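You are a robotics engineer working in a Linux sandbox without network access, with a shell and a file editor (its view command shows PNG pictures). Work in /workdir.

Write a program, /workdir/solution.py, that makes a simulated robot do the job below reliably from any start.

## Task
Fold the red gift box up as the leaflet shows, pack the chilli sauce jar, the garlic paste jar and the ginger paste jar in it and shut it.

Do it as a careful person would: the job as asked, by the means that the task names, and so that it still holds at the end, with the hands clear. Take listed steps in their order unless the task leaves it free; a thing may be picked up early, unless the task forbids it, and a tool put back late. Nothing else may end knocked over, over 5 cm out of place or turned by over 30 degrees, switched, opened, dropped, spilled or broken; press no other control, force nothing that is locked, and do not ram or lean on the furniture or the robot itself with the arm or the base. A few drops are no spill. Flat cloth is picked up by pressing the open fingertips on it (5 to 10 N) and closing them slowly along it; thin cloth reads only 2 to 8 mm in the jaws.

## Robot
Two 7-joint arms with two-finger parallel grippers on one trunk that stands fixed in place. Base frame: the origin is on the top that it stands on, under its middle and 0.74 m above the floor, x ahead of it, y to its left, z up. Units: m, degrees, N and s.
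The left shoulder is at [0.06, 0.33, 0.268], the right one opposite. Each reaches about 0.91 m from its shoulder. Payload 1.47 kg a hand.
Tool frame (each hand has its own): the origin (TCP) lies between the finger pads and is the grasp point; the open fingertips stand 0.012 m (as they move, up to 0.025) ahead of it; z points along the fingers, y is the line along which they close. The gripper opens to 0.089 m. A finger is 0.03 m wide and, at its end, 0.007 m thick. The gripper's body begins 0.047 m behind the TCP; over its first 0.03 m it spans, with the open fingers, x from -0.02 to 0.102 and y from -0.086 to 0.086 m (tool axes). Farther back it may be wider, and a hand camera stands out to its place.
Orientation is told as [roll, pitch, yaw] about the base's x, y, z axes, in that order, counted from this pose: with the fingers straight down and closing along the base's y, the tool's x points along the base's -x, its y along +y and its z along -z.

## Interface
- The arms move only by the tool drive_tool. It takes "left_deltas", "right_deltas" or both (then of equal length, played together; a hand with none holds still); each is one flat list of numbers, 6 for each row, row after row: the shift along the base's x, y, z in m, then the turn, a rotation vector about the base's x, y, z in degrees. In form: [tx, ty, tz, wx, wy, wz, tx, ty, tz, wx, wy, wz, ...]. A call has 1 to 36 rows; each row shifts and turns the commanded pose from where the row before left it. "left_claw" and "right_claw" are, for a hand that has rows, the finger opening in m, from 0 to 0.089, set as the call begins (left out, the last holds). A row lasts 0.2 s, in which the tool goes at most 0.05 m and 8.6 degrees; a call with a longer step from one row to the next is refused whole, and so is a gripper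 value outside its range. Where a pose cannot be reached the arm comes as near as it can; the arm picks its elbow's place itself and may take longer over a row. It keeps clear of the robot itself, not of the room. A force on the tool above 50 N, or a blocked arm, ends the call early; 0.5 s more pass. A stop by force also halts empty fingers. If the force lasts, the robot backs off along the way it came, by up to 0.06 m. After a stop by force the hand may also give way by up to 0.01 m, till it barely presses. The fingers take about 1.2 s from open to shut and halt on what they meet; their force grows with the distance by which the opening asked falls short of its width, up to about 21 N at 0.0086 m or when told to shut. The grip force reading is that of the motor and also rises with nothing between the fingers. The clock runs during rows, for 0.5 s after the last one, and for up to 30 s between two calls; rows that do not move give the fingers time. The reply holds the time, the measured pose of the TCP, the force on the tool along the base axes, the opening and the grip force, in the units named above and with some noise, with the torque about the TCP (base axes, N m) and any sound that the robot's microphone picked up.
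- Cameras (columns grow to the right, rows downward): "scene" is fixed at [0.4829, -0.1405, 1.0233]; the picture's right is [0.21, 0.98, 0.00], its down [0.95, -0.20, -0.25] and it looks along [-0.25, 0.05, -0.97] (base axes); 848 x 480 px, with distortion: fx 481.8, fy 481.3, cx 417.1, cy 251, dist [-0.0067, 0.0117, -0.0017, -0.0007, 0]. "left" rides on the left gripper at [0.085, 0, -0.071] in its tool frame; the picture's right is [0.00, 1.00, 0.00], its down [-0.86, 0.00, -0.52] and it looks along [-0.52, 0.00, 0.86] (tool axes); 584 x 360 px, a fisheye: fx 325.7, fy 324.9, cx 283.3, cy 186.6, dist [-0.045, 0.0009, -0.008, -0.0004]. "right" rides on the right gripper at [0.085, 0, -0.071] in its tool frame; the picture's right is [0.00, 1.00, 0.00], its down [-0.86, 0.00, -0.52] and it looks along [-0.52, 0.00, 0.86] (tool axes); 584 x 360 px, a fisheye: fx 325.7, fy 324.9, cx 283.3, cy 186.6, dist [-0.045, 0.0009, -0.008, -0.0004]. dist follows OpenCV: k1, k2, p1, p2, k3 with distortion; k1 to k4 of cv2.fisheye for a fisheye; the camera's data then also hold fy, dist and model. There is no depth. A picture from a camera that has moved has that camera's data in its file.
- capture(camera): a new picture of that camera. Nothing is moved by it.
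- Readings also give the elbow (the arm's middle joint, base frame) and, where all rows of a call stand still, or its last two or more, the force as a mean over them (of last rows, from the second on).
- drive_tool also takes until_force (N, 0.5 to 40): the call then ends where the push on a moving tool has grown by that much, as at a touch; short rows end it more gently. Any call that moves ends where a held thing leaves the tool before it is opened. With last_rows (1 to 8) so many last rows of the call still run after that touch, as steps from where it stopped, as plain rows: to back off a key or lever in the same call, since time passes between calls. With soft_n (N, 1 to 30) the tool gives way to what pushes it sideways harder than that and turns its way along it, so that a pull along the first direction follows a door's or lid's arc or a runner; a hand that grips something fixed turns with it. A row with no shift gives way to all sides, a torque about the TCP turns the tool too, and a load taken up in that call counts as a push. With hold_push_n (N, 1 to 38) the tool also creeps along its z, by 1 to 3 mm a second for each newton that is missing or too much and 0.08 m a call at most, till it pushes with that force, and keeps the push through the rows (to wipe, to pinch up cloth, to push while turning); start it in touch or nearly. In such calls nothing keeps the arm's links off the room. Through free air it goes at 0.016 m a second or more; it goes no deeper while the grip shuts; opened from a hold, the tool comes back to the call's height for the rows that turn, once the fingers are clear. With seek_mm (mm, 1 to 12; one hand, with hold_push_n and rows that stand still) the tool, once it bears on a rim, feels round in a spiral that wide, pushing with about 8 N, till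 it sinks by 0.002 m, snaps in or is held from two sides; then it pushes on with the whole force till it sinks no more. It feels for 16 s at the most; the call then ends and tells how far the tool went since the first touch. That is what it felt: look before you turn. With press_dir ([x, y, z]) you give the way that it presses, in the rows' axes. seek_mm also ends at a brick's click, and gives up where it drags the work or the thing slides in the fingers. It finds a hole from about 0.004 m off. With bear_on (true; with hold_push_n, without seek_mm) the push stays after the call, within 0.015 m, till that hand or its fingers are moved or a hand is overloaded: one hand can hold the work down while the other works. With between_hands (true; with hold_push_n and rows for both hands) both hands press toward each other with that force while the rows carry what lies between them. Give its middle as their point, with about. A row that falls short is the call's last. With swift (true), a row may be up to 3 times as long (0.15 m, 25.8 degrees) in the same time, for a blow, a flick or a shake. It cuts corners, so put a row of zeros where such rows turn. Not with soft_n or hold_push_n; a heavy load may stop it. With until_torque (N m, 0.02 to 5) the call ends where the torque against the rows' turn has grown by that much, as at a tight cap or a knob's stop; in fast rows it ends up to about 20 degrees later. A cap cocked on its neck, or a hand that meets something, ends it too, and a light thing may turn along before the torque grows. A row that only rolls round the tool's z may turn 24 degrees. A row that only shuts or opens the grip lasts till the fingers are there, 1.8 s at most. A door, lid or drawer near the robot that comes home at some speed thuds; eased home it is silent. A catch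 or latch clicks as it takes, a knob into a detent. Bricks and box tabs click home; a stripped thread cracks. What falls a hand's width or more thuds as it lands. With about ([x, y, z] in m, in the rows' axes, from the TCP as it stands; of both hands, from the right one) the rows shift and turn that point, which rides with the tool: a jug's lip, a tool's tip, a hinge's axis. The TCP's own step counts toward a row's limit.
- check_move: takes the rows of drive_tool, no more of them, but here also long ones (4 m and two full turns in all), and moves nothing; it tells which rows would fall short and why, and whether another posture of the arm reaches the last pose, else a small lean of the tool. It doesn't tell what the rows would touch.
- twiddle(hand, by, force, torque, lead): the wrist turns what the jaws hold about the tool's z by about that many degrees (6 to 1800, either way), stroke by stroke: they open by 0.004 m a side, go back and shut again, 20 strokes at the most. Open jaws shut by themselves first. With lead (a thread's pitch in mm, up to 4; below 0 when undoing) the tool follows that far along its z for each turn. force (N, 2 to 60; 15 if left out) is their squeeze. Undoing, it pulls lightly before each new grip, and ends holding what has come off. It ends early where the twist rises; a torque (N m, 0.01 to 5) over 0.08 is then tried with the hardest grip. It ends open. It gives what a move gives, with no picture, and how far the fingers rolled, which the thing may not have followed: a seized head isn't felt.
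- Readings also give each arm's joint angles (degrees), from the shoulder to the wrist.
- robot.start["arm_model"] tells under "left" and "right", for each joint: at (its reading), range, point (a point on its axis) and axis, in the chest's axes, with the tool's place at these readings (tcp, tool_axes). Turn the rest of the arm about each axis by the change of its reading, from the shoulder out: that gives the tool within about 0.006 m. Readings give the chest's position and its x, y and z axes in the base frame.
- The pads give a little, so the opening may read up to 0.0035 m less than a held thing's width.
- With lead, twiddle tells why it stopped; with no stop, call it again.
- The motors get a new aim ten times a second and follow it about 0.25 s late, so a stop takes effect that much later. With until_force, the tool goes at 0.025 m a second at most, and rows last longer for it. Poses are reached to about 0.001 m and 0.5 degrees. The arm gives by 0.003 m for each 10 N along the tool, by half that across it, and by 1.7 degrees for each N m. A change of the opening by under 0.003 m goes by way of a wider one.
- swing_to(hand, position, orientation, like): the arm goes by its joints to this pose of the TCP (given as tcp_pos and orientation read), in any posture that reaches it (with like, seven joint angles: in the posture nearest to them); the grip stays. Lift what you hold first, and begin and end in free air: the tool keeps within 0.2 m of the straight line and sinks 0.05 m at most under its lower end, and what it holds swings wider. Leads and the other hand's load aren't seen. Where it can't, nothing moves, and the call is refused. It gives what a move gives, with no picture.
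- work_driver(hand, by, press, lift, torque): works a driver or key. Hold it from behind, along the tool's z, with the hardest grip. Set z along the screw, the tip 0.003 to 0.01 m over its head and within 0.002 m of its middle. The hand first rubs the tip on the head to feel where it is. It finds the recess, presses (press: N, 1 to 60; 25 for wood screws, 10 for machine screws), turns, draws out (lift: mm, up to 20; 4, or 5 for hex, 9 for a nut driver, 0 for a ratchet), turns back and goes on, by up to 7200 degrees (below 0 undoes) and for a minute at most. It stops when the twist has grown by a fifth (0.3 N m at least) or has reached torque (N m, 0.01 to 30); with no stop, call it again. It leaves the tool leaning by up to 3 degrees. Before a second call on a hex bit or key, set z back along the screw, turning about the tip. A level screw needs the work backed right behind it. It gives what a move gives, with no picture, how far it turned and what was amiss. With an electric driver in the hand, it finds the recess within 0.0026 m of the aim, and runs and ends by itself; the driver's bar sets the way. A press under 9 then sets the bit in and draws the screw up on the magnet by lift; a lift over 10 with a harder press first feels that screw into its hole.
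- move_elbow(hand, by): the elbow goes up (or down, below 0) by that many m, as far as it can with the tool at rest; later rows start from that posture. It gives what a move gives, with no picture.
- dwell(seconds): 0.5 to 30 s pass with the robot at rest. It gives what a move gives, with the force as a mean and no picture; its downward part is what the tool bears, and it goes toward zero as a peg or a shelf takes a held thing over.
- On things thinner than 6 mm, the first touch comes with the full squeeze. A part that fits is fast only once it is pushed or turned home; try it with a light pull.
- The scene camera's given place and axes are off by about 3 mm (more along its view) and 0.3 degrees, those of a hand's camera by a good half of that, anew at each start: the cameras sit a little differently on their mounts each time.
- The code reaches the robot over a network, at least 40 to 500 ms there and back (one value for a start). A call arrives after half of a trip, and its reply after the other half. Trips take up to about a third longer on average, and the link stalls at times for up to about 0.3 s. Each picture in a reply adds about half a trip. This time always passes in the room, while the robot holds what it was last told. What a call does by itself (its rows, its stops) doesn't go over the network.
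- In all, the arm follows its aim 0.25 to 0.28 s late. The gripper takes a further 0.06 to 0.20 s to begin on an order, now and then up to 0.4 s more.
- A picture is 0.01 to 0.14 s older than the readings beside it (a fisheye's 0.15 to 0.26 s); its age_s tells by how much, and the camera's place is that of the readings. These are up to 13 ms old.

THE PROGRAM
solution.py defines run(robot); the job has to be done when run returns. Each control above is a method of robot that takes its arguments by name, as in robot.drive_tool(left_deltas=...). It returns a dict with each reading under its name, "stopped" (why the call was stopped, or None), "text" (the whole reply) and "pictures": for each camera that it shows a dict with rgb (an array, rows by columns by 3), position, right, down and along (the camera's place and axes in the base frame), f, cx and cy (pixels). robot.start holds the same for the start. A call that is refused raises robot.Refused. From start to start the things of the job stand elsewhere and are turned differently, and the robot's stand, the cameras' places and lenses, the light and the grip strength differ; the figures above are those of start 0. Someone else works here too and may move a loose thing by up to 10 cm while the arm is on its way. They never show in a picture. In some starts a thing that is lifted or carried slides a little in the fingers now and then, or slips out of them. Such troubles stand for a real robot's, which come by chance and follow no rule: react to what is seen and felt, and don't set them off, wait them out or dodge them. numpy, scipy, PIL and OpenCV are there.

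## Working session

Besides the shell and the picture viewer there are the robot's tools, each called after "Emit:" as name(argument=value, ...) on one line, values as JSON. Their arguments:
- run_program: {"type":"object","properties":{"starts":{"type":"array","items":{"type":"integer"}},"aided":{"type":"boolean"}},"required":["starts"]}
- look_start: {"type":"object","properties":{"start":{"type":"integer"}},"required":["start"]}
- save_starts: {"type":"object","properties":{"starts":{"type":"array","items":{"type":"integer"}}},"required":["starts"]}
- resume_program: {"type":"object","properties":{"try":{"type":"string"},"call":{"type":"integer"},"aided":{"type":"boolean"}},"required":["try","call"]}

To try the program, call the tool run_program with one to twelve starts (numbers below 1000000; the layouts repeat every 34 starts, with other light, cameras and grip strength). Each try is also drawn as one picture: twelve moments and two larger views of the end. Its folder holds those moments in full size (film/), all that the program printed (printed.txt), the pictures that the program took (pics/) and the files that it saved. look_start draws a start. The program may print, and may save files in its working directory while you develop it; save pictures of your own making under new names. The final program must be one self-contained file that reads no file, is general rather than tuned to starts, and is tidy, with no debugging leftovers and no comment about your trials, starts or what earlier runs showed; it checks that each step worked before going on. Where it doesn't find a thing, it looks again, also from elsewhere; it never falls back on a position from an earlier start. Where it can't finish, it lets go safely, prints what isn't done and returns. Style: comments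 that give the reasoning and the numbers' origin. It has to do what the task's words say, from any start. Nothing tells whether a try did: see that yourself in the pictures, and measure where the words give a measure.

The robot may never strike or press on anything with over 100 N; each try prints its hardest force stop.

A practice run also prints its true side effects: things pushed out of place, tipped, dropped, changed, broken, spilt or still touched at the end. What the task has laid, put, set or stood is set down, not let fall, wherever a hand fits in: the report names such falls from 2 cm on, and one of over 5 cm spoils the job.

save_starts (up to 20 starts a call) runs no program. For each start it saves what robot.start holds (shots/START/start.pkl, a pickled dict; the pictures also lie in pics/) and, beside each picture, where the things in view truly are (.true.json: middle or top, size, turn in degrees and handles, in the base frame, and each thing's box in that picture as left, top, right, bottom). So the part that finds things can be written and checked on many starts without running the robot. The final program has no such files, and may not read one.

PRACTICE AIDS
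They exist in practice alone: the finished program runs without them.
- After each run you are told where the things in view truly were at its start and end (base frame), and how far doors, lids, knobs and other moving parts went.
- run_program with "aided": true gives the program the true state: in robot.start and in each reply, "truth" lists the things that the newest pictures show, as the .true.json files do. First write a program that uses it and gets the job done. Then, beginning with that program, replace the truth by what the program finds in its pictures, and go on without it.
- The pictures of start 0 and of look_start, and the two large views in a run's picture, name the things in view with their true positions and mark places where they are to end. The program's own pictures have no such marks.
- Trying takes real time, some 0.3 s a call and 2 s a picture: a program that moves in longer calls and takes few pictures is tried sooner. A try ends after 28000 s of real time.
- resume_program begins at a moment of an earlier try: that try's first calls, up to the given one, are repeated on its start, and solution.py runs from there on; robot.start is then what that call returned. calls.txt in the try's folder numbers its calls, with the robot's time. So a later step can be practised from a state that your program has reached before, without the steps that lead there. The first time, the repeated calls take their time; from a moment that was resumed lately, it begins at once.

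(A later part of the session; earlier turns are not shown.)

```bash
cd /workdir && cat src/a_geometry.py
```

```text
"""Fold the red gift box up, pack the three jars in it and shut it.

The blank is a roll-end mailer. Folded card springs back to about 0.575 of the angle that it was
taken to, so whatever has to stay up by itself is first folded well past its place. The steps
follow the leaflet: front and back wall, ears, side walls rolled in till their tabs click; then
the jars; then tuck flap, wings and lid. After each step both hands stand back, and a model of the
card is fitted to the pictures to see where the box is and whether the step took.

Before that, jars that are in the way are set aside, and the blank is slid to the middle with its
lid towards the robot. If the leaflet stands where the hands work, it is slid aside and put back.

Lengths are in mm, angles in degrees and forces in N; metres appear only in calls to the robot.
"""
import re
from itertools import product
from typing import NamedTuple

import cv2
import numpy as np
from scipy.spatial.transform import Rotation

UP = np.array([0.0, 0.0, 1.0])
SIGN = {"left": 1, "right": -1}
SHOULDER = {"left": np.array([60.0, 330.0]), "right": np.array([60.0, -330.0])}

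# Places on the shut fingers, in tool axes: they end 24.3 ahead of the TCP, 29 wide and 13 thick.
TIP = np.array([0.0, 0.0, 24.3])
FAR_EDGE = np.array([-14.5, 0.0, 24.3])  # the edge away from the hand's camera
NEAR_EDGE = np.array([14.5, 0.0, 24.3])
TCP = np.zeros(3)


class Trouble(Exception):
    """A step did not go as planned; the hands get clear and it is tried again."""


class Unfinished(Exception):
    """The job cannot go on."""


# ------------------------------------------------------------------------------------------------
# Geometry
# ------------------------------------------------------------------------------------------------

def sin(angle):
    return np.sin(np.radians(angle))


def cos(angle):
    return np.cos(np.radians(angle))


def tan(angle):
    return np.tan(np.radians(angle))


def wrap(angle):
    return (angle + 180) % 360 - 180


def vec(*parts):
    return np.array(parts, float)


def length(vectors):
    return np.linalg.norm(vectors, axis=-1)


def dot(a, b):
    return (a * b).sum(axis=-1)


def unit(vectors):
    return vectors / np.maximum(length(vectors), 1e-9)[..., None]


def heading(angle):
    return vec(cos(angle), sin(angle), 0)


def rotation(rotvec):
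    return Rotation.from_rotvec(rotvec, degrees=True).as_matrix()


def between(first, last, count):
    """Even steps from first (left out) to last."""
    return np.linspace(first, last, count + 1)[1:]


def tool_axes(top, camera):
    """Axes of a hand whose wrist lies towards `top` and whose camera lies towards `camera`."""
    z = -unit(top)
    x = unit(camera - z * (camera @ z))
    return np.column_stack([x, np.cross(z, x), z])


class Pose(NamedTuple):
    place: np.ndarray
    axes: np.ndarray

    def shifted(self, by):
        return Pose(self.place + by, self.axes)

    def drawn_back(self, by):
        return self.shifted(-by * self.axes[:, 2])

    def turned(self, rotvec, about):
        turn = rotation(rotvec)
        return Pose(about + turn @ (self.place - about), turn @ self.axes)

    def step_to(self, other):
        """Shift and rotation vector that lead to the other pose."""
        turn = Rotation.from_matrix(other.axes @ self.axes.T).as_rotvec(degrees=True)
        return np.r_[other.place - self.place, turn]


# ------------------------------------------------------------------------------------------------
# The box
# ------------------------------------------------------------------------------------------------
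# Box axes: u along the long side, v towards the lid, z up, from the middle of the floor's underside.
# All sizes are measured on the flat blank. The card is 3 thick and hinges at mid-thickness.

HALF_CARD = 1.5
WALL_HINGE, WALL = 56.5, 65.0  # front and back wall: v of the hinge, height
SIDE_HINGE, EAR_HINGE, WING_HINGE = 98.3, 95.0, 87.5  # u of the hinges
SIDE_END = 233.5  # u of the flat side flap's end
LID = 109.4  # from the lid's hinge to the tuck flap's


class Panel(NamedTuple):
    parent: str
    hinge: tuple  # a point (u, v) of the crease
    axis: tuple  # a positive turn about it folds the panel up and in
    outline: list


def blank_panels():
    """The blank's panels, parents first. Names ending in - and + lie towards -u and +u."""
    def mirrored(half):
        return half + [(-u, v) for u, v in reversed(half)]

    def strip(u0, v0, u1, v1):
        return [(u0, -v0), (u1, -v1), (u1, v1), (u0, v0)]

    panels = {
        "floor": Panel("", (0, 0), (0, 0), mirrored([(98.3, -56.5), (98.3, 56.5)])),
        "front": Panel("floor", (0, -56.5), (-1, 0), mirrored([(95, -121.5), (95, -56.5)])),
        "back": Panel("floor", (0, 56.5), (1, 0), mirrored([(95, 56.5), (95, 121.5)])),
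        "lid": Panel("back", (0, 121.5), (1, 0), mirrored([(87.5, 121.5), (87.5, 231)])),
        "flap": Panel("lid", (0, 231), (1, 0), mirrored([(81, 231), (81, 270), (76, 282), (64, 289.5)])),
    }
    ear = [(95, 60), (147.3, 60), (147.3, 103), (122, 117), (95, 119.4)]
    wing = [(87.5, 124), (95, 124), (119, 139.5), (142.5, 169), (142.5, 205), (87.5, 225.5)]
    for sign, end in ((-1, "-"), (1, "+")):
        for name, parent, hinge, outline in (
                ("front ear", "front", 95, [(u, -v) for u, v in ear]),
                ("back ear", "back", 95, ear),
                ("wing", "lid", 87.5, wing),
                ("outer", "floor", 98.3, strip(98.3, 57.5, 163.4, 57.5)),
                ("ridge", "outer" + end, 163.4, strip(163.4, 55, 170, 55)),
                ("inner", "ridge" + end, 170, strip(170, 54, 233.5, 51))):
            panels[name + end] = Panel(parent, (sign * hinge, 0), (0, -sign),
                                       [(sign * u, v) for u, v in outline])
    return panels


PANELS = blank_panels()


def panel_places(folds):
    """For each panel the turn and shift that take it from the flat blank to its folded place."""
    places = {"": (np.eye(3), np.zeros(3))}
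    for name, panel in PANELS.items():
        fold = rotation(vec(*panel.axis, 0) * folds[name])
        hinge = vec(*panel.hinge, HALF_CARD)
        turn, shift = places[panel.parent]
        places[name] = (turn @ fold, shift + turn @ (hinge - fold @ hinge))
    return places


class Box:
    """Where the box is and how far each crease is folded.

    Every step is written once, for a `worker` hand at -u and a `helper` hand at +u. With
    side = -1 the u axis is mirrored and the hands change parts.
    """

    def __init__(self, centre, yaw, folds=()):
        self.centre, self.yaw, self.side = vec(centre[0], centre[1], 0), yaw, 1
        self.folds = dict.fromkeys(PANELS, 0.0) | dict(folds)

    def face(self, side):
        """Choose the side to work on; returns (worker, helper)."""
        self.side = side
        return ("right", "left") if side > 0 else ("left", "right")

    def near(self, name):
        """The name of such a panel on the worker's side."""
        return name + ("-" if self.side > 0 else "+")

    @property
    def axes(self):
        return rotation(UP * self.yaw) * [self.side, 1, 1]

    def way(self, direction):
        return self.axes @ np.asarray(direction, float)

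    def point(self, place):
        return self.centre + self.way(place)

    def lean(self, to_u, to_v, camera=-90):
        """Fingers down, the wrist leaning by these angles; camera towards 0 = +u, -90 = the front."""
        return tool_axes(self.way([tan(to_u), tan(to_v), 1]), self.way(heading(camera)))

    def put(self, place, axes, part=TIP):
        """The pose that brings this part of the hand to this place of the box."""
        return Pose(self.point(place) - axes @ part, axes)

    def place_of(self, pose, part=TIP):
        return self.axes.T @ (pose.place + pose.axes @ part - self.centre)

    def is_at(self, centre, yaw):
        return length(self.centre[:2] - centre) < 22 and abs(wrap(self.yaw - yaw)) < 8

    def is_turned_round(self):
        return abs(wrap(self.yaw - 90)) > 75

    def stages_to(self, centre, yaw, count):
        """The box at even stages of a slide from here to there, both ends included."""
        return [Box(self.centre[:2] + t * (centre - self.centre[:2]), self.yaw + t * wrap(yaw - self.yaw), self.folds)
                for t in np.linspace(0, 1, count)]


def on_wall(end, angle, u, reach, gap=0.0):
    """A place `gap` outside the back (end = 1) or front (-1) wall's plane, `reach` from its hinge."""
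    out = gap + HALF_CARD
    return vec(u, end * (WALL_HINGE + reach * cos(angle) + out * sin(angle)),
               HALF_CARD + reach * sin(angle) - out * cos(angle))


def on_lid(tilt, u, reach, inside=0.0, back_wall=88.0):
    """A place `inside` the lid's mid-plane; the lid's tilt counts forward from upright."""
    return vec(u, WALL_HINGE + WALL * cos(back_wall) - reach * sin(tilt) - inside * cos(tilt),
               HALF_CARD + WALL * sin(back_wall) + reach * cos(tilt) - inside * sin(tilt))


def finger_depth(axes, normal):
    """How far the shut fingertips' nearest corner stands out from their middle along a normal."""
    return np.abs(axes.T @ normal) @ [14.5, 6.5, 0]


class Leaflet(NamedTuple):
    """A board on a stand, 420 wide and 297 long, which leans back by 27 towards `angle`.
    (x, y) is the left end of its foot."""
    x: float
    y: float
    angle: float

    @property
    def axes(self):
        """Along its foot to the left, up the board, and out of its face."""
        left, up = heading(self.angle + 90), heading(self.angle) * sin(27) + UP * cos(27)
        return np.column_stack([left, up, np.cross(up, left)])

    @property
    def grip(self):
        """On its left edge, so high up that the push goes through the middle of the stand."""
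        left, up, _ = self.axes.T
        return Pose(vec(self.x, self.y, 0) + 210 * up - 10 * left, tool_axes(left * cos(10) + up * sin(10), up))


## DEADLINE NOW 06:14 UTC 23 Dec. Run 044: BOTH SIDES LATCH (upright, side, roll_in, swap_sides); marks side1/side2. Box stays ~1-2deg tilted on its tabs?
LID PLAN: jars first (row u=-50,0,50 v=-10, jaws along v, vertical hand; awkward jars parked+regrasped at very start). Then holder pinches side (lean fwd), other hand overfolds wing to 130 (cam should draw wings in), swap, wing 2, grip flap from top + rotate to ~110; fork (open jaws on lid back + flap) rotates lid to 65; other hand presses shut.
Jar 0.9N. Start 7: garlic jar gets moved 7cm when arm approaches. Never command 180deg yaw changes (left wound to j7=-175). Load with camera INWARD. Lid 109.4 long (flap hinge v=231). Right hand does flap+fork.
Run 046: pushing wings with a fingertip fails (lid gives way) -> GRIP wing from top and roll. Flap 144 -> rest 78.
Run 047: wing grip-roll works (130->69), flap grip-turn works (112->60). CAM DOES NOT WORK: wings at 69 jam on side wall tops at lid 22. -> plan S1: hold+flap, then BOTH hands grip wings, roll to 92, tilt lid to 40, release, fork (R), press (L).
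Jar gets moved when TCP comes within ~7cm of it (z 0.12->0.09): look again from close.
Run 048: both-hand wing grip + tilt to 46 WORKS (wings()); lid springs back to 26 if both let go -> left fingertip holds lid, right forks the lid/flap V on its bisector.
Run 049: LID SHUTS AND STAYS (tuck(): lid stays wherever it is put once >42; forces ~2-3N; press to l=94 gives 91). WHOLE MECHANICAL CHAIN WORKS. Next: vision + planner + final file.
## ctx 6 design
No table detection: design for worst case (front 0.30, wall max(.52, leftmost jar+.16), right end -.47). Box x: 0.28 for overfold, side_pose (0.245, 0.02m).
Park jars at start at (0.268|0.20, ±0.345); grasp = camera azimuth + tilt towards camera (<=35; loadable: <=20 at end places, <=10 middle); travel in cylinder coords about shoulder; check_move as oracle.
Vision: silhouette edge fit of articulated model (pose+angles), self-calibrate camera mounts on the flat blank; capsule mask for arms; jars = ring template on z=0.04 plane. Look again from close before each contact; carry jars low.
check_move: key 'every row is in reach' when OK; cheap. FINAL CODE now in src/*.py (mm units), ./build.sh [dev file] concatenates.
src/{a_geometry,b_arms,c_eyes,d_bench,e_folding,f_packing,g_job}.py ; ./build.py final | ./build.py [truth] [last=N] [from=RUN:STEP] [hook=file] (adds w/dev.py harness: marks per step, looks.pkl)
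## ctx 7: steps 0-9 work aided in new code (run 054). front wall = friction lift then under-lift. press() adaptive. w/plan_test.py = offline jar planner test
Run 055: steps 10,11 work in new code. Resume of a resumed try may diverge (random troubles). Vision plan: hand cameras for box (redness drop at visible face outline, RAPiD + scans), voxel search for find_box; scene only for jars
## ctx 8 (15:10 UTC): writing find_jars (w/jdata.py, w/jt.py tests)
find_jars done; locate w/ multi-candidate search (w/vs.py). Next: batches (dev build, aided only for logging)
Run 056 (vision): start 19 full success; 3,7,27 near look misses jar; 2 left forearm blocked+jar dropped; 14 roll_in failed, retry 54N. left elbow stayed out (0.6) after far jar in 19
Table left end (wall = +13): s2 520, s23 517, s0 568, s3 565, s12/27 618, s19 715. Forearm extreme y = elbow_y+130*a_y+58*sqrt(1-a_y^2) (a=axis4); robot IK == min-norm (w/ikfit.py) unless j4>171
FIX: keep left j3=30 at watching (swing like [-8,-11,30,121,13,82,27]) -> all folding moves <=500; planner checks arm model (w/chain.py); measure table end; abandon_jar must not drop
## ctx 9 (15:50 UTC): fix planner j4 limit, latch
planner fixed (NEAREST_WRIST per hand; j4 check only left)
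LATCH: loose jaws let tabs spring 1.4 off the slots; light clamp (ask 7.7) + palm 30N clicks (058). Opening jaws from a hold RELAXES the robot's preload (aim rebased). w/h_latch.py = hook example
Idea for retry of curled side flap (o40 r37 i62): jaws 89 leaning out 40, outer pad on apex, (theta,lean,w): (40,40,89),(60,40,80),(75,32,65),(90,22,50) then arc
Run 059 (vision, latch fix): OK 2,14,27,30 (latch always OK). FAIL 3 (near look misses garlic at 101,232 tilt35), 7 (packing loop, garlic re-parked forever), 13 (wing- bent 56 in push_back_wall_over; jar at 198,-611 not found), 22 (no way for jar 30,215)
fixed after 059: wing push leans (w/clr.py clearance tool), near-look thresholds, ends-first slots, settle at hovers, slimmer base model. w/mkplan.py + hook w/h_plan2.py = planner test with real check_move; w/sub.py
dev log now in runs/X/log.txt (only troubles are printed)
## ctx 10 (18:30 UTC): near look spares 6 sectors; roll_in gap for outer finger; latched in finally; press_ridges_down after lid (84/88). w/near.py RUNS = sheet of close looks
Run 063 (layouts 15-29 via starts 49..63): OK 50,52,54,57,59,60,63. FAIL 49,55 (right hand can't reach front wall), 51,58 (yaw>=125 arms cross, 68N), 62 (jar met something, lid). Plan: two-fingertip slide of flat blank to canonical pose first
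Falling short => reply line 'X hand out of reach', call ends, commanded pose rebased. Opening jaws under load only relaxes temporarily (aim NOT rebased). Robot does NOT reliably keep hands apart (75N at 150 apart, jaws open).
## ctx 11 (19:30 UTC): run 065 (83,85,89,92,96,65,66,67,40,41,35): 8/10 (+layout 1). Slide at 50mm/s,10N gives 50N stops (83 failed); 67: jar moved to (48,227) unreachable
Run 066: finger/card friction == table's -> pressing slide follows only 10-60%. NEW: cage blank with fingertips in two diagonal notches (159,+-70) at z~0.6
```

```bash
cd /workdir; grep -n "def " src/e_folding.py; sed -n '/def crease_tuck_flap/,$p' src/e_folding.py; sed -n 1,75p src/f_packing.py; grep -n "def find_side_wall" -A32 src/c_eyes.py; cat w/dev.py
```

```text
17:def ear_place(side):
22:def side_place(side):
30:    def packing_place(self):
34:    def pin(self, hand, u, v, axes, force, z=3.0, held=False):
43:    def unpin(self, hand, height):
48:    def pin_floor(self, hand):
54:    def take_hold(self, hand, above, grip, what, thickness, jaws=44):
62:    def slide_box(self, hand, centre, yaw):
73:    def raise_front_wall(self):
85:        def finger(v, z, lean):
96:    def lift_front_edge(self, hand, start):
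100:        def outward(angle):
103:        def finger(angle, squeeze, z):
108:        def height():
137:    def front_wall_grip(self, wall, floor=0.0, above=0.0):
144:    def raise_back_wall(self):
174:    def pin_side_flap(self, hand, held=False):
179:    def overfold_back_wall(self):
185:    def push_back_wall_over(self, hand):
189:        def behind_wing(angle, by=(0, 0, 0)):
199:        def on_back(angle, gap):
216:    def crush(self, hand, pose_at, part, height, push):
227:    def overfold_front_wall(self):
232:        def on_front(angle):
246:    def move_by_front_wall(self, centre, yaw):
255:    def fold_ears(self, side):
272:    def ear_pose(self, end, angle):
286:    def sweep_ear(self, hand, end):
299:    def set_back_wall_upright(self, hand):
303:        def behind_wing(angle, u):
314:    def hold_side_wall(self, hand, v, z):
316:        def grip(above):
321:    def let_go_of_wall(self, hand):
325:    def side_flap(self, state):
328:    def tell_side_flap(self, views, states):
336:    def fold_side(self, side):
345:            def grip(above):
373:    def raise_side_flap(self, worker, helper, pivot):
378:        def finger(place, lean):
381:        def under_flap(angle, reach, lean):
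395:    def inner_finger(self):
399:    def push_inner_wall_over(self, hand):
401:        def pushing(angle, reach, out, forward):
410:    def take_up_curled_flap(self, hand):
413:        def pushing(u, z, width):
421:    def roll_in(self, hand, clicked):
426:        def astride(u, z):
430:        def eased(u):
462:    def crease_tuck_flap(self):
467:        def grip(lid, flap, above=0):
485:    def wing_grips(self, wing, lid, jaws_at=None, above=0.0, lean=30.0, back_wall=84.0):
497:    def shut_lid(self):
511:    def lead_wings_in(self, tilt, wing):
537:    def put_finger_on_lid(self, tilt):
544:    def finger_on_lid(self, tilt, gap=0.0):
550:    def fork(self, tilt, flap, above=0.0):
558:    def lead_flap_in(self, tilt):
576:    def press_lid_down(self):
591:    def press_ridges_down(self):
596:        def on_ridges(z):
    def crease_tuck_flap(self):
        """Grip the flap and turn it to 112. It stays at 60, with spring enough to hold the lid shut."""
        box, arms = self.box, self.arms
        worker, helper = box.face(1)

        def grip(lid, flap, above=0):
            along = vec(0, -sin(flap), cos(flap))
            return box.put(on_lid(lid, -40, LID, back_wall=85) + along * (16 + above),
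                           tool_axes(box.way(along), box.way((-1, 0, 0))))

        self.hold_side_wall(helper, v=25, z=54)  # behind and above the jars
        self.slide_box(helper, *self.packing_place)
        arms.go(worker, box.put((-170, -20, 270), box.lean(0, -5, camera=-135)), grip(-5, -5, 65), jaws=64)
        if not arms.go(worker, grip(-5, -5), step=15, touch=6):
            raise Trouble("a finger landed on the tuck flap")
        arms.pinch(worker, 1, 7, "tuck flap")
        arms.go(worker, *[grip(*angles) for angles in between((-5, -5), (-20, 95), 8)], step=12, hold=2)
        arms.go(worker, *[grip(*angles) for angles in between((-20, 95), (5, 65), 3)], step=12)
        box.folds["flap"] = 60
        arms.go(worker, jaws=35, hold=3)
        arms.go(worker, grip(5, 65, 70), box.put((-150, -40, 220), box.lean(0, -15, camera=-130)))
        self.let_go_of_wall(helper)

    def wing_grips(self, wing, lid, jaws_at=None, above=0.0, lean=30.0, back_wall=84.0):
        """Both hands' poses on their wings; they come down along the lid, leaning clear of the flap."""
        box, poses = self.box, {}
        up_the_lid, off_the_lid = vec(0, -sin(lid), cos(lid)), vec(0, -cos(lid), -sin(lid))
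        for hand, end in zip(box.face(1), (-1, 1)):
            along, across = (vec(end * cos(angle), 0, 0) + off_the_lid * sin(angle)
                             for angle in (wing, jaws_at or wing))
            top = up_the_lid * cos(lean) + across * sin(lean)
            place = on_lid(lid, end * WING_HINGE, 68, back_wall=back_wall) + 36 * along + above * top
            poses[hand] = box.put(place, tool_axes(box.way(top), box.way(across)))
        return poses

    def shut_lid(self):
        """Goes on from where the lid is: from a tilt of 35 on, the wings are inside."""
        folds = self.box.folds
        tilt = folds["back"] + folds["lid"] - 88
        if tilt < 35:
            self.lead_wings_in(tilt, (folds["wing-"] + folds["wing+"]) / 2)
            tilt = 45
        if tilt < 60:
            self.lead_flap_in(tilt)
        elif folds["flap"] < 75:
            raise Unfinished("the tuck flap is outside the box")
        self.press_lid_down()
        self.press_ridges_down()

    def lead_wings_in(self, tilt, wing):
        """Sprung wings would land on the side walls, so both are held square while the lid tilts."""
        box, arms = self.box, self.arms
        worker, helper = box.face(1)
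        via = {worker: box.put((-150, -40, 200), box.lean(0, -20, camera=-110)),
               helper: box.put((150, -40, 200), box.lean(0, -20, camera=-70))}
        # The jaws come already turned by 42, which spares the wrists; shutting, they turn the wings.
        tilt, turned = max(tilt, -3), max(wing, 42)
        arms.move_both([via, self.wing_grips(wing, tilt, turned, above=50)], jaws=dict.fromkeys(SIGN, 60), hold=2)
        self.check_box_is_still_there()
        arms.move_both([self.wing_grips(wing, tilt, turned)], step=15)
        arms.move_both([self.wing_grips(turned - 4, tilt, turned)], jaws=dict.fromkeys(SIGN, 0), step=3, hold=3)
        if not all(1 < arms.width(hand) < 7 for hand in SIGN):
            raise Trouble("a wing is not in the jaws")
        arms.move_both([self.wing_grips(wing, lid, lean=lean, back_wall=wall) for wing, lid, lean, wall
                        in np.linspace((turned, min(tilt, 5), 30, 84), (92, 5, 35, 87), 5)], step=12)
        arms.move_both([self.wing_grips(92, lid, lean=lean, back_wall=87)
                        for lid, lean in between((5, 35), (46, 30), 9)], step=8, hold=2)
        box.folds.update({"back": 88, "lid": 44, "wing-": 88, "wing+": 88})
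        # A finger keeps the lid from springing up before the second hand lets go.
        arms.go(helper, jaws=16, hold=3)
        arms.go(helper, arms.aim[helper].drawn_back(70), box.put((150, -70, 190), box.lean(10, -30)), step=20)
        self.put_finger_on_lid(45)
        arms.go(worker, jaws=16, hold=3)
        arms.go(worker, arms.aim[worker].drawn_back(70), step=15)

    def put_finger_on_lid(self, tilt):
        _, hand = self.box.face(1)
        on_lid = self.finger_on_lid(tilt)
        if length(self.arms.aim[hand].place - on_lid.place) > 25:
            self.arms.go(hand, self.box.put((100, 10, 200), on_lid.axes), self.finger_on_lid(tilt, 25), jaws=0)
        self.arms.go(hand, on_lid, step=8)

    def finger_on_lid(self, tilt, gap=0.0):
        box = self.box
        axes = box.lean(np.interp(tilt, [65, 85], [25, 8]), np.interp(tilt, [45, 90], [10, -5]))
        depth = finger_depth(axes, box.way((0, cos(tilt), sin(tilt))))
        return box.put(on_lid(tilt, 52, 88, -HALF_CARD - gap - depth), axes)

    def fork(self, tilt, flap, above=0.0):
        """Pose and opening of jaws that stand astride the fold of lid and flap, 41 down either."""
        half = (180 - flap) / 2
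        top = vec(0, -sin(tilt - half), cos(tilt - half))
        place = on_lid(tilt, -38, LID) + top * (HALF_CARD / sin(half) - 41 * cos(half) + above)
        axes = tool_axes(self.box.way(top), self.box.way((-1, 0, 0)))
        return self.box.put(place, axes, vec(0, 0, 22)), 2 * 41 * sin(half)

    def lead_flap_in(self, tilt):
        """The flap has to be bent past 102 to get inside the front wall; a fork does that without
        pushing the box away."""
        box, arms = self.box, self.arms
        worker, helper = box.face(1)
        self.put_finger_on_lid(tilt)
        arms.go(worker, box.put((-130, -80, 200), box.lean(0, -25, camera=-120)), self.fork(tilt, 60, 55)[0], jaws=76)
        for least, flap in ((0, 60), (46, 78), (47, 92), (49, 103), (51, 113), (52, 121)):
            pose, width = self.fork(max(tilt, least), flap)
            arms.go(worker, pose, jaws=width, step=8, hold=2)
        for tilt in between(max(tilt, 52), 65, 4):
            arms.move_both([{worker: self.fork(tilt, flap)[0], helper: self.finger_on_lid(tilt)}], step=5, hold=2)
            if sum(arms.force(hand)[2] for hand in SIGN) > 16:
                raise Trouble("the tuck flap has landed on the front wall")
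        arms.go(worker, jaws=62, hold=3)
        arms.go(worker, self.fork(65, flap, 60)[0], box.put((-170, -30, 220), box.lean(0, -10, camera=-140)))
        box.folds.update({"back": 90, "lid": 64, "flap": 102})

    def press_lid_down(self):
        """Friction of wings and flap keeps the lid where it is put; 3 N move it, more means a jam."""
        box, arms = self.box, self.arms
        _, hand = box.face(1)
        self.put_finger_on_lid(min(box.folds["back"] + box.folds["lid"] - 89, 85))
        for tilt in (72, 80, 86, 90, 93):
            arms.go(hand, self.finger_on_lid(tilt), step=5, hold=2)
            if arms.force(hand)[2] > 12:
                if tilt < 86:
                    raise Trouble("the lid is jammed")
                break
        arms.go(hand, arms.aim[hand].drawn_back(20), step=4)
        arms.go(hand, arms.aim[hand].drawn_back(60))
        box.folds.update({"lid": 90, "flap": 89})

    def press_ridges_down(self):
        """Each pinch of a side wall has eased its tabs up a little; a fingertip seats them again."""
        box, arms = self.box, self.arms
        self.watch(["lid"])

        def on_ridges(z):
            return {hand: box.put((96 * end, 0, z), box.lean(0, 0)) for hand, end in zip(box.face(1), (-1, 1))}

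        arms.move_both([on_ridges(130), on_ridges(76)], jaws=dict.fromkeys(SIGN, 0), hold=2)
        for z in range(68, 56, -2):
            arms.move_both([on_ridges(z)], step=3, hold=2)
            if max(arms.force(hand)[2] for hand in SIGN) > 20:
                break
        arms.move_both([on_ridges(76), on_ridges(130)], step=10)


# ------------------------------------------------------------------------------------------------
# The jars
# ------------------------------------------------------------------------------------------------

GRIP_HEIGHT = 34  # of the TCP: the pads take the jar's upper two thirds
HOVER = 82  # of the TCP for the last look: the fingertips are then just over the lid
CARRYING_HEIGHTS = (46, 95, 130)  # the lowest leaves 12 under the jar, so that a slip does no harm
OPEN_JAWS = 70
ROW_V = -9  # here the open hand just clears the upright lid
ROW_END = 56  # u of the outer jars; the lid's wings will come down at 86
PACKING_TILTS = (0, 10, -10)  # with more, the hand's camera would meet the box's walls
ALL_TILTS = (0, 10, -10, 15, 20, -20, 28, 35)  # with more, it would meet the table
# From the shoulder. The elbow is at its end at 206; any nearer takes room beside the arm.
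NEAREST_WRIST = {"left": 215, "right": 185}
# (x, y), radius, height: the arms' bases and their flanges; the post, which leans back, its foot and its bracket.
ROBOT_COLUMNS = [(place, *size) for place in SHOULDER.values() for size in ((52, 350), (66, 14))]
ROBOT_COLUMNS += [(vec(-38, 0), 27, 900), (vec(-10, 0), 20, 220), (vec(-15, 0), 52, 130), (vec(30, 0), 30, 130)]
WORK_WIDTH = 330  # nearer to the middle than this, a jar is in the way of the blank or the hands
# Beside the work and in easy reach; x = 268 is the farthest at which a jar surely stands on the table.
SPARE_PLACES = ((268, 345), (200, 345), (255, 415), (268, 380), (205, 385), (195, 440), (268, 485), (215, 500))


def hand_points(width):
    """Points all over a hand with this opening, in tool axes."""
    links = np.interp(width, [0, 89], [50, 86])
    blocks = [((-22, 22), (-52, 52), (-77, -47)), ((-37, 37), (-52, 52), (-160, -77)),
              ((-50, 50), (-50, 50), (-290, -160)), ((-55, -30), (-16, 16), (-120, -73)),
              ((75, 110), (-18, 18), (-98, -60)), ((-18, 18), (-links, links), (-55, -32))]
    blocks += [((-16, 16), (s * width / 2, s * (width / 2 + 13)), (-32, 22)) for s in (1, -1)]
    grids = [np.meshgrid(*[np.linspace(a, b, 2 + int(abs(b - a) / 22)) for a, b in block]) for block in blocks]
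    return np.vstack([np.stack(grid, -1).reshape(-1, 3) for grid in grids])


OPEN_HAND, SHUT_HAND = hand_points(OPEN_JAWS), hand_points(0)


def gap_to_cylinder(points, centre, radius, height):
    return np.maximum(length(points[:, :2] - centre) - radius, points[:, 2] - height)


def gap_to_block(points, low, high):
    return np.maximum(low - points, points - high).max(axis=1)


class Packing(Bench):
    """Finds the jars, sets them out of the blank's way, and later puts them in the box."""

    def __init__(self, robot):
        super().__init__(robot)
        self.jars = []  # (x, y) of those outside the box
        self.packed = []  # (u, v) of those in it
        self.failed_grips = []
        self.jars_stay = False
        self.left_wall = 530.0
        self.left_end, self.right_end = np.inf, -440.0  # of the table

    def note_jars(self, places):
        """Sort what the cameras found; the table reaches at least as far as the jars stand."""
        put_in, self.jars, self.packed = self.packed, [], []
        for place in places:
            u, v, _ = self.box.axes.T @ (vec(*place, 0) - self.box.centre)
            if self.latched and abs(u) < 75 and abs(v) < 40:
                self.packed.append(vec(u * self.box.side, v))
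            else:
                self.jars.append(place)
                self.right_end = min(self.right_end, place[1])
        # A jar that was put in and is not seen now may well be hidden; its slot is not free.
        unseen = [jar for jar in put_in if all(length(jar - other) > 30 for other in self.packed)]
        self.packed += unseen[:3 - len(places)]

    def find_jars(self, thoroughly=False):
        def enough(views):
            return not thoroughly and len(self.eyes.find_jars(views)) == 3

        self.watch()
337:    def find_side_wall(views, hand):
338-        """How far out the wall on this hand's side is: 13 beyond where the wood's warm colour ends."""
339-        view = max((view for view in views if view.camera == hand), key=lambda view: SIGN[hand] * view.place[1])
340-        x, y = np.mgrid[120:280:4, 440:760:4]
341-        colours = view.read(view.colours, np.stack([x, SIGN[hand] * y, 0 * x], axis=-1))
342-        warmth = np.median(colours[..., 0] - colours[..., 2], axis=0)
343-        pale = warmth < np.median(warmth[:15]) - 0.13
344-        # With less than 530 there would be no room for the arm itself.
345-        return max(530, 13 + min(y[0, pale], default=760))
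346-
347-    @staticmethod
348-    def find_leaflet(view):
349-        """A leaflet that stands ahead, or None. Its foot is the longest straight line at which wood
350-        turns into white paper: both less warm and brighter, unlike the edge of a shadow."""
351-        def on_a_line(angle):
352-            depth = foot @ heading(angle)
353-            near = abs(depth - depth[:, None]) < 2
354-            return foot[near[near.sum(axis=1).argmax()]]
355-
356-        grid = np.moveaxis(np.mgrid[360:560:2, -720:320:3, 0:1], 0, -1)[:, :, 0]
357-        red, green, blue = np.moveaxis(view.read(view.colours, grid), -1, 0)
358-        usable = view.read(view.usable, grid) > 0.99
359-        counts = (usable & (red - green < RED))[:-6] & usable[6:]
360-        cooler, brighter = (cv2.blur((image[6:] - image[:-6]) * counts, (3, 5)) for image in (blue - red, blue))
361-        # The two add up to 0.35 or more at the foot, and to 0.2 at most in the wood's grain.
362-        step = (cooler + brighter) * (cooler > 0.05)
363-        foot = grid[3:-3][(step > 0.25) & (step == cv2.dilate(step, np.ones((15, 1))))]
364-        if len(foot) < 30:
365-            return None
366-        line = max(map(on_a_line, np.arange(-20, 20, 0.5)), key=len)
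367-        line = line[line[:, 1].argsort()]
368-        line = max(np.split(line, 1 + np.flatnonzero(np.diff(line[:, 1]) > 20)), key=len)
369-        if len(line) < 30:

# ======================= development harness (never part of the final file) =======================
import pickle, base64, json, zlib, copy, time as _time
TN={'front wall':'front','back wall':'back','lid':'lid','tuck flap':'flap'}
for _s,_e in (('left','-'),('right','+')):
    for _a,_b in (('front ear','front ear'),('back ear','back ear'),('lid wing','wing'),('outer wall','outer'),('wall top','ridge'),('inner wall','inner')): TN[_s+' '+_a]=_b+_e
class Spy:
    def __init__(s,r): s.r=r; s.start=r.start; s.Refused=r.Refused; s.truth={}; s.fresh={}; s.shots=[]; s.t=0; s.n=0; s.fmax=0; s.ymax=0
    def __getattr__(s,k):
        def f(**kw):
            o=getattr(s.r,k)(**kw); s.n+=1
            if 'time_s' in o: s.t=o['time_s']
            if 'left_elbow' in o: s.last=o; P,X,_=s.job.arms.skeleton('left',np.array(o['left_joint angles'])); s.ymax=max(s.ymax,(P[3,1]+130*abs(X[3,1])+58*length(X[3,[0,2]]))/1000)
            if k=='capture':
                t={x['name'].replace('red gift box ',''):x for x in o.get('truth') or []}; s.truth.update(t); s.fresh.update(t)
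                s.shots.append((kw['camera'],int(o['pictures'][kw['camera']]['rgb'].sum())))
            elif k!='check_move':
                s.fresh={}
                import sys; fr=sys._getframe(1); names=[]
                while fr and len(names)<3:
                    if fr.f_code.co_name not in ('move','go','note','<lambda>','carry_out','run','move_both'): names.append(fr.f_code.co_name)
                    fr=fr.f_back
                with open('trace.txt','a') as tf: tf.write(f"{s.n} {s.t:.0f} {'<'.join(names[:2])} "+' '.join(h[0].upper()+('*' if h+'_deltas' in kw else ' ')+','.join(f'{x*1000:.0f}' for x in o[h+'_tcp_pos'])+' F'+','.join(f'{x:.0f}' for x in o.get(h+'_mean force',o[h+'_wrist_force']))+f" w{o[h+'_width']*1000:.1f}" for h in SIGN)+f" ey{o['left_elbow'][1]*1000:.0f},{o['right_elbow'][1]*1000:.0f} {(o['stopped'] or '')[:60]} |{o['left_joint angles']}{o['right_joint angles']}\n")
                if o.get('stopped') and 'until_force' not in kw and 'held thing' not in o['stopped']: print('  STOP',s.t,o['stopped'][:90])
                for l in o['text'].split('\n'):
                    if l.startswith('heard'): log('  **',l,s.t)
            return o
        return f
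def log(*a,**k):
    with open('log.txt','a') as f: print(*a,file=f)
def true_box(t):
    if 'red gift box' not in t: return None
    loc={'left outer wall':(-98.3,0),'right outer wall':(98.3,0),'front wall':(0,-56.5),'back wall':(0,56.5)}
    A=[(0,0)]; W=[t['red gift box']['centre'][:2]]
    for k in loc:
        if k in t: A.append(loc[k]); W.append(t[k]['pivot'][:2])
    A=np.array(A,float)@[1,1j]; W=np.array(W)@[1000,1000j]
    a=np.angle(((W-W.mean())*np.conj(A-A.mean())).sum()+8000*np.exp(1j*np.radians(t['red gift box']['yaw'])))
    c=(W-A*np.exp(1j*a)).mean(); return vec(c.real,c.imag,0),float(np.degrees(a))
def true_folds(t): return {TN[k]:x['now'] for k,x in t.items() if k in TN and 'now' in x}
def short(f): return ' '.join(f"{''.join(w[0] for w in k.rstrip('+-').split())+k[-1]*(k[-1] in '+-') if k!='flap' else 'tf'}={v:.0f}" for k,v in sorted(f.items()) if abs(v)>1.5)
def install(job,spy):
    E=job.eyes; look0=E.look; recs=[]
    def look(*a,**k):
        n=len(spy.shots); v=look0(*a,**k)
        with open('looks.pkl','ab') as f: pickle.dump(dict(t=spy.t,tag=getattr(job,'tag',''),shots=spy.shots[n:],truth=dict(spy.fresh),reading={k:x for k,x in job.arms.reading.items() if k not in ('pictures','text','truth')},folds=dict(job.box.folds) if job.box else None,box=(job.box.centre,job.box.yaw) if job.box else None),f)
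        return v
    E.look=look; fit0=E.fit
    def fit(*a,**k): E.last=fit0(*a,**k); return E.last
    E.fit=fit
    if USE_TRUTH:
        def locate(box,views,unsure=()):
            tb=true_box(spy.fresh) or true_box(spy.truth); box.centre,box.yaw=tb; box.folds.update(true_folds(spy.fresh))
            if 'lid' not in spy.fresh and box.folds['wing-']>80 and 'lid' in unsure: box.folds['lid']=90
            return True
        E.locate=locate; E.calibrate=lambda *a:None
        E.has_moved=lambda box,views:bool(true_box(spy.fresh)) and length(true_box(spy.fresh)[0]-box.centre)>8
        def find_jars(views,near=None):
            J=[vec(*x['centre'][:2])*1000 for k,x in spy.truth.items() if k.endswith('jar')]
            return J if near is None else sorted(J,key=lambda j:length(j-near))[:1]
        E.find_jars=find_jars
def report(job,spy,tag):
    b=job.box; tb=true_box(spy.fresh); tf=true_folds(spy.fresh)
    err='' if not tb else ' err %.1f %.1f %.2f'%(*(b.centre-tb[0])[:2],b.yaw-tb[1])
    est={k:b.folds[k] for k in b.folds if not tf or (k in tf and abs(tf[k]-b.folds[k])>4)}
    (print if 'FAIL' in tag or spy.ymax>job.left_wall/1000-0.01 else log)(f"[{spy.t:.0f}s] {tag}: box {b.centre[0]:.0f},{b.centre[1]:.0f},{b.yaw:.0f}{'' if USE_TRUTH else err} {short(tf)}{' | est '+short(est) if est and not USE_TRUTH else ''} ey{spy.ymax:.2f}",flush=True); spy.ymax=0
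def mark(job,spy,name):
    job.arms.note(spy.dwell(seconds=0.5))
    st={k:(tuple(v) if isinstance(v,Leaflet) else v) for k,v in job.__dict__.items() if k not in ('arms','eyes','views','box','failed_grips')}
    ey={k:v for k,v in job.eyes.__dict__.items() if k not in ('robot','arms') and not callable(v)}
    blob=base64.b64encode(zlib.compress(pickle.dumps((st,job.box.__dict__,ey,{h:tuple(p) for h,p in job.arms.aim.items()},spy.truth,spy.start['arm_model'])))).decode()
    with open('marks.txt','a') as f: f.write(json.dumps([name,spy.t,blob])+'\n')
def run(robot):
    spy=Spy(robot); first=0
    if RESUME:
        st,bx,ey,aim,spy.truth,spy.start['arm_model']=pickle.loads(zlib.decompress(base64.b64decode(RESUME[2])))
    job=spy.job=Job(spy); install(job,spy); steps=job.steps()
    if RESUME:
        st={k:(Leaflet(*v) if k.startswith('leaflet') and v else v) for k,v in st.items()}
        job.__dict__.update(st); job.box=Box((0,0),0); job.box.__dict__.update(bx); job.eyes.__dict__.update(ey); job.arms.aim={h:Pose(*p) for h,p in aim.items()}; first=int(RESUME[0])
    else:
        job.tag='survey'; job.survey(); report(job,spy,'survey'); log('jars',np.round(job.jars).astype(int).tolist(),'wall',job.left_wall)
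    if "HOOK" in globals():
        try: HOOK(job,spy)
        except SystemExit: return
    try:
        for i in range(first,min(LAST+1,len(steps))):
            job.tag=str(i); mark(job,spy,str(i)); job.carry_out(steps[i]); report(job,spy,f'{i} {steps[i].what}')
            if steps[i].with_jars: log('  jars',np.round(job.jars).astype(int).tolist(),np.round(job.packed).astype(int).tolist())
    except (Unfinished,Trouble,robot.Refused) as e:
        report(job,spy,f'FAILED at {i}: {e}'); job.get_clear()
    print('ended',job.tag,'calls',spy.n,'cpu',round(_time.process_time()))
```

```bash
cd /workdir && python3 -c "
from PIL import Image
d='runs/091_start162/pics/'
rows=[['551_left','552_right','553_scene'],['578_left','579_right','580_scene'],['590_left','591_right','592_scene']]
im=Image.new('RGB',(584*2+636,360*3))
for i,r in enumerate(rows):
    for j,n in enumerate(r):
        p=Image.open(d+n+'.png').convert('RGB')
        if 'scene' in n: p=p.resize((636,360))
        im.paste(p,(584*j,360*i))
im.save('w/s162.png')
"; ls runs/091_start160/pics | tail; ls runs/091_start160/film; sed -n 505,550p runs/091_start162/calls.txt | tr '\n' ';'
```

```text
077_right.json
077_right.png
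078_scene.json
078_scene.png
099_left.json
099_left.png
100_right.json
100_right.png
101_scene.json
101_scene.png
00_0s.png
01_11s.png
02_29s.png
03_43s.png
04_62s.png
05_73s.png
06_90s.png
07_103s.png
08_119s.png
09_129s.png
10_153s.png
11_161s.png
505 932.4 s drive_tool;506 936.0 s drive_tool;507 937.3 s swing_to;508 938.5 s swing_to;509 938.8 s capture;510 939.1 s capture;511 939.5 s capture;512 945.1 s drive_tool;513 946.6 s drive_tool;514 950.2 s drive_tool;515 952.7 s drive_tool;516 954.2 s drive_tool;517 956.1 s drive_tool;518 957.9 s drive_tool;519 959.3 s drive_tool;520 961.0 s drive_tool;521 962.3 s drive_tool;522 963.6 s drive_tool;523 965.0 s drive_tool;524 966.3 s drive_tool;525 968.3 s drive_tool;526 970.8 s drive_tool;527 971.8 s drive_tool;528 973.5 s drive_tool;529 976.0 s drive_tool;530 977.8 s drive_tool;531 979.3 s drive_tool;532 980.8 s drive_tool;533 982.6 s drive_tool;534 984.5 s drive_tool;535 987.0 s drive_tool;536 987.2 s capture;537 987.6 s capture;538 987.9 s capture;539 994.3 s drive_tool;540 996.1 s drive_tool;541 997.4 s drive_tool;542 998.8 s drive_tool;543 1000.1 s drive_tool;544 1001.4 s drive_tool;545 1003.8 s drive_tool;546 1006.5 s drive_tool;547 1007.9 s drive_tool;548 1008.1 s capture;549 1008.4 s capture;550 1008.8 s capture;
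```

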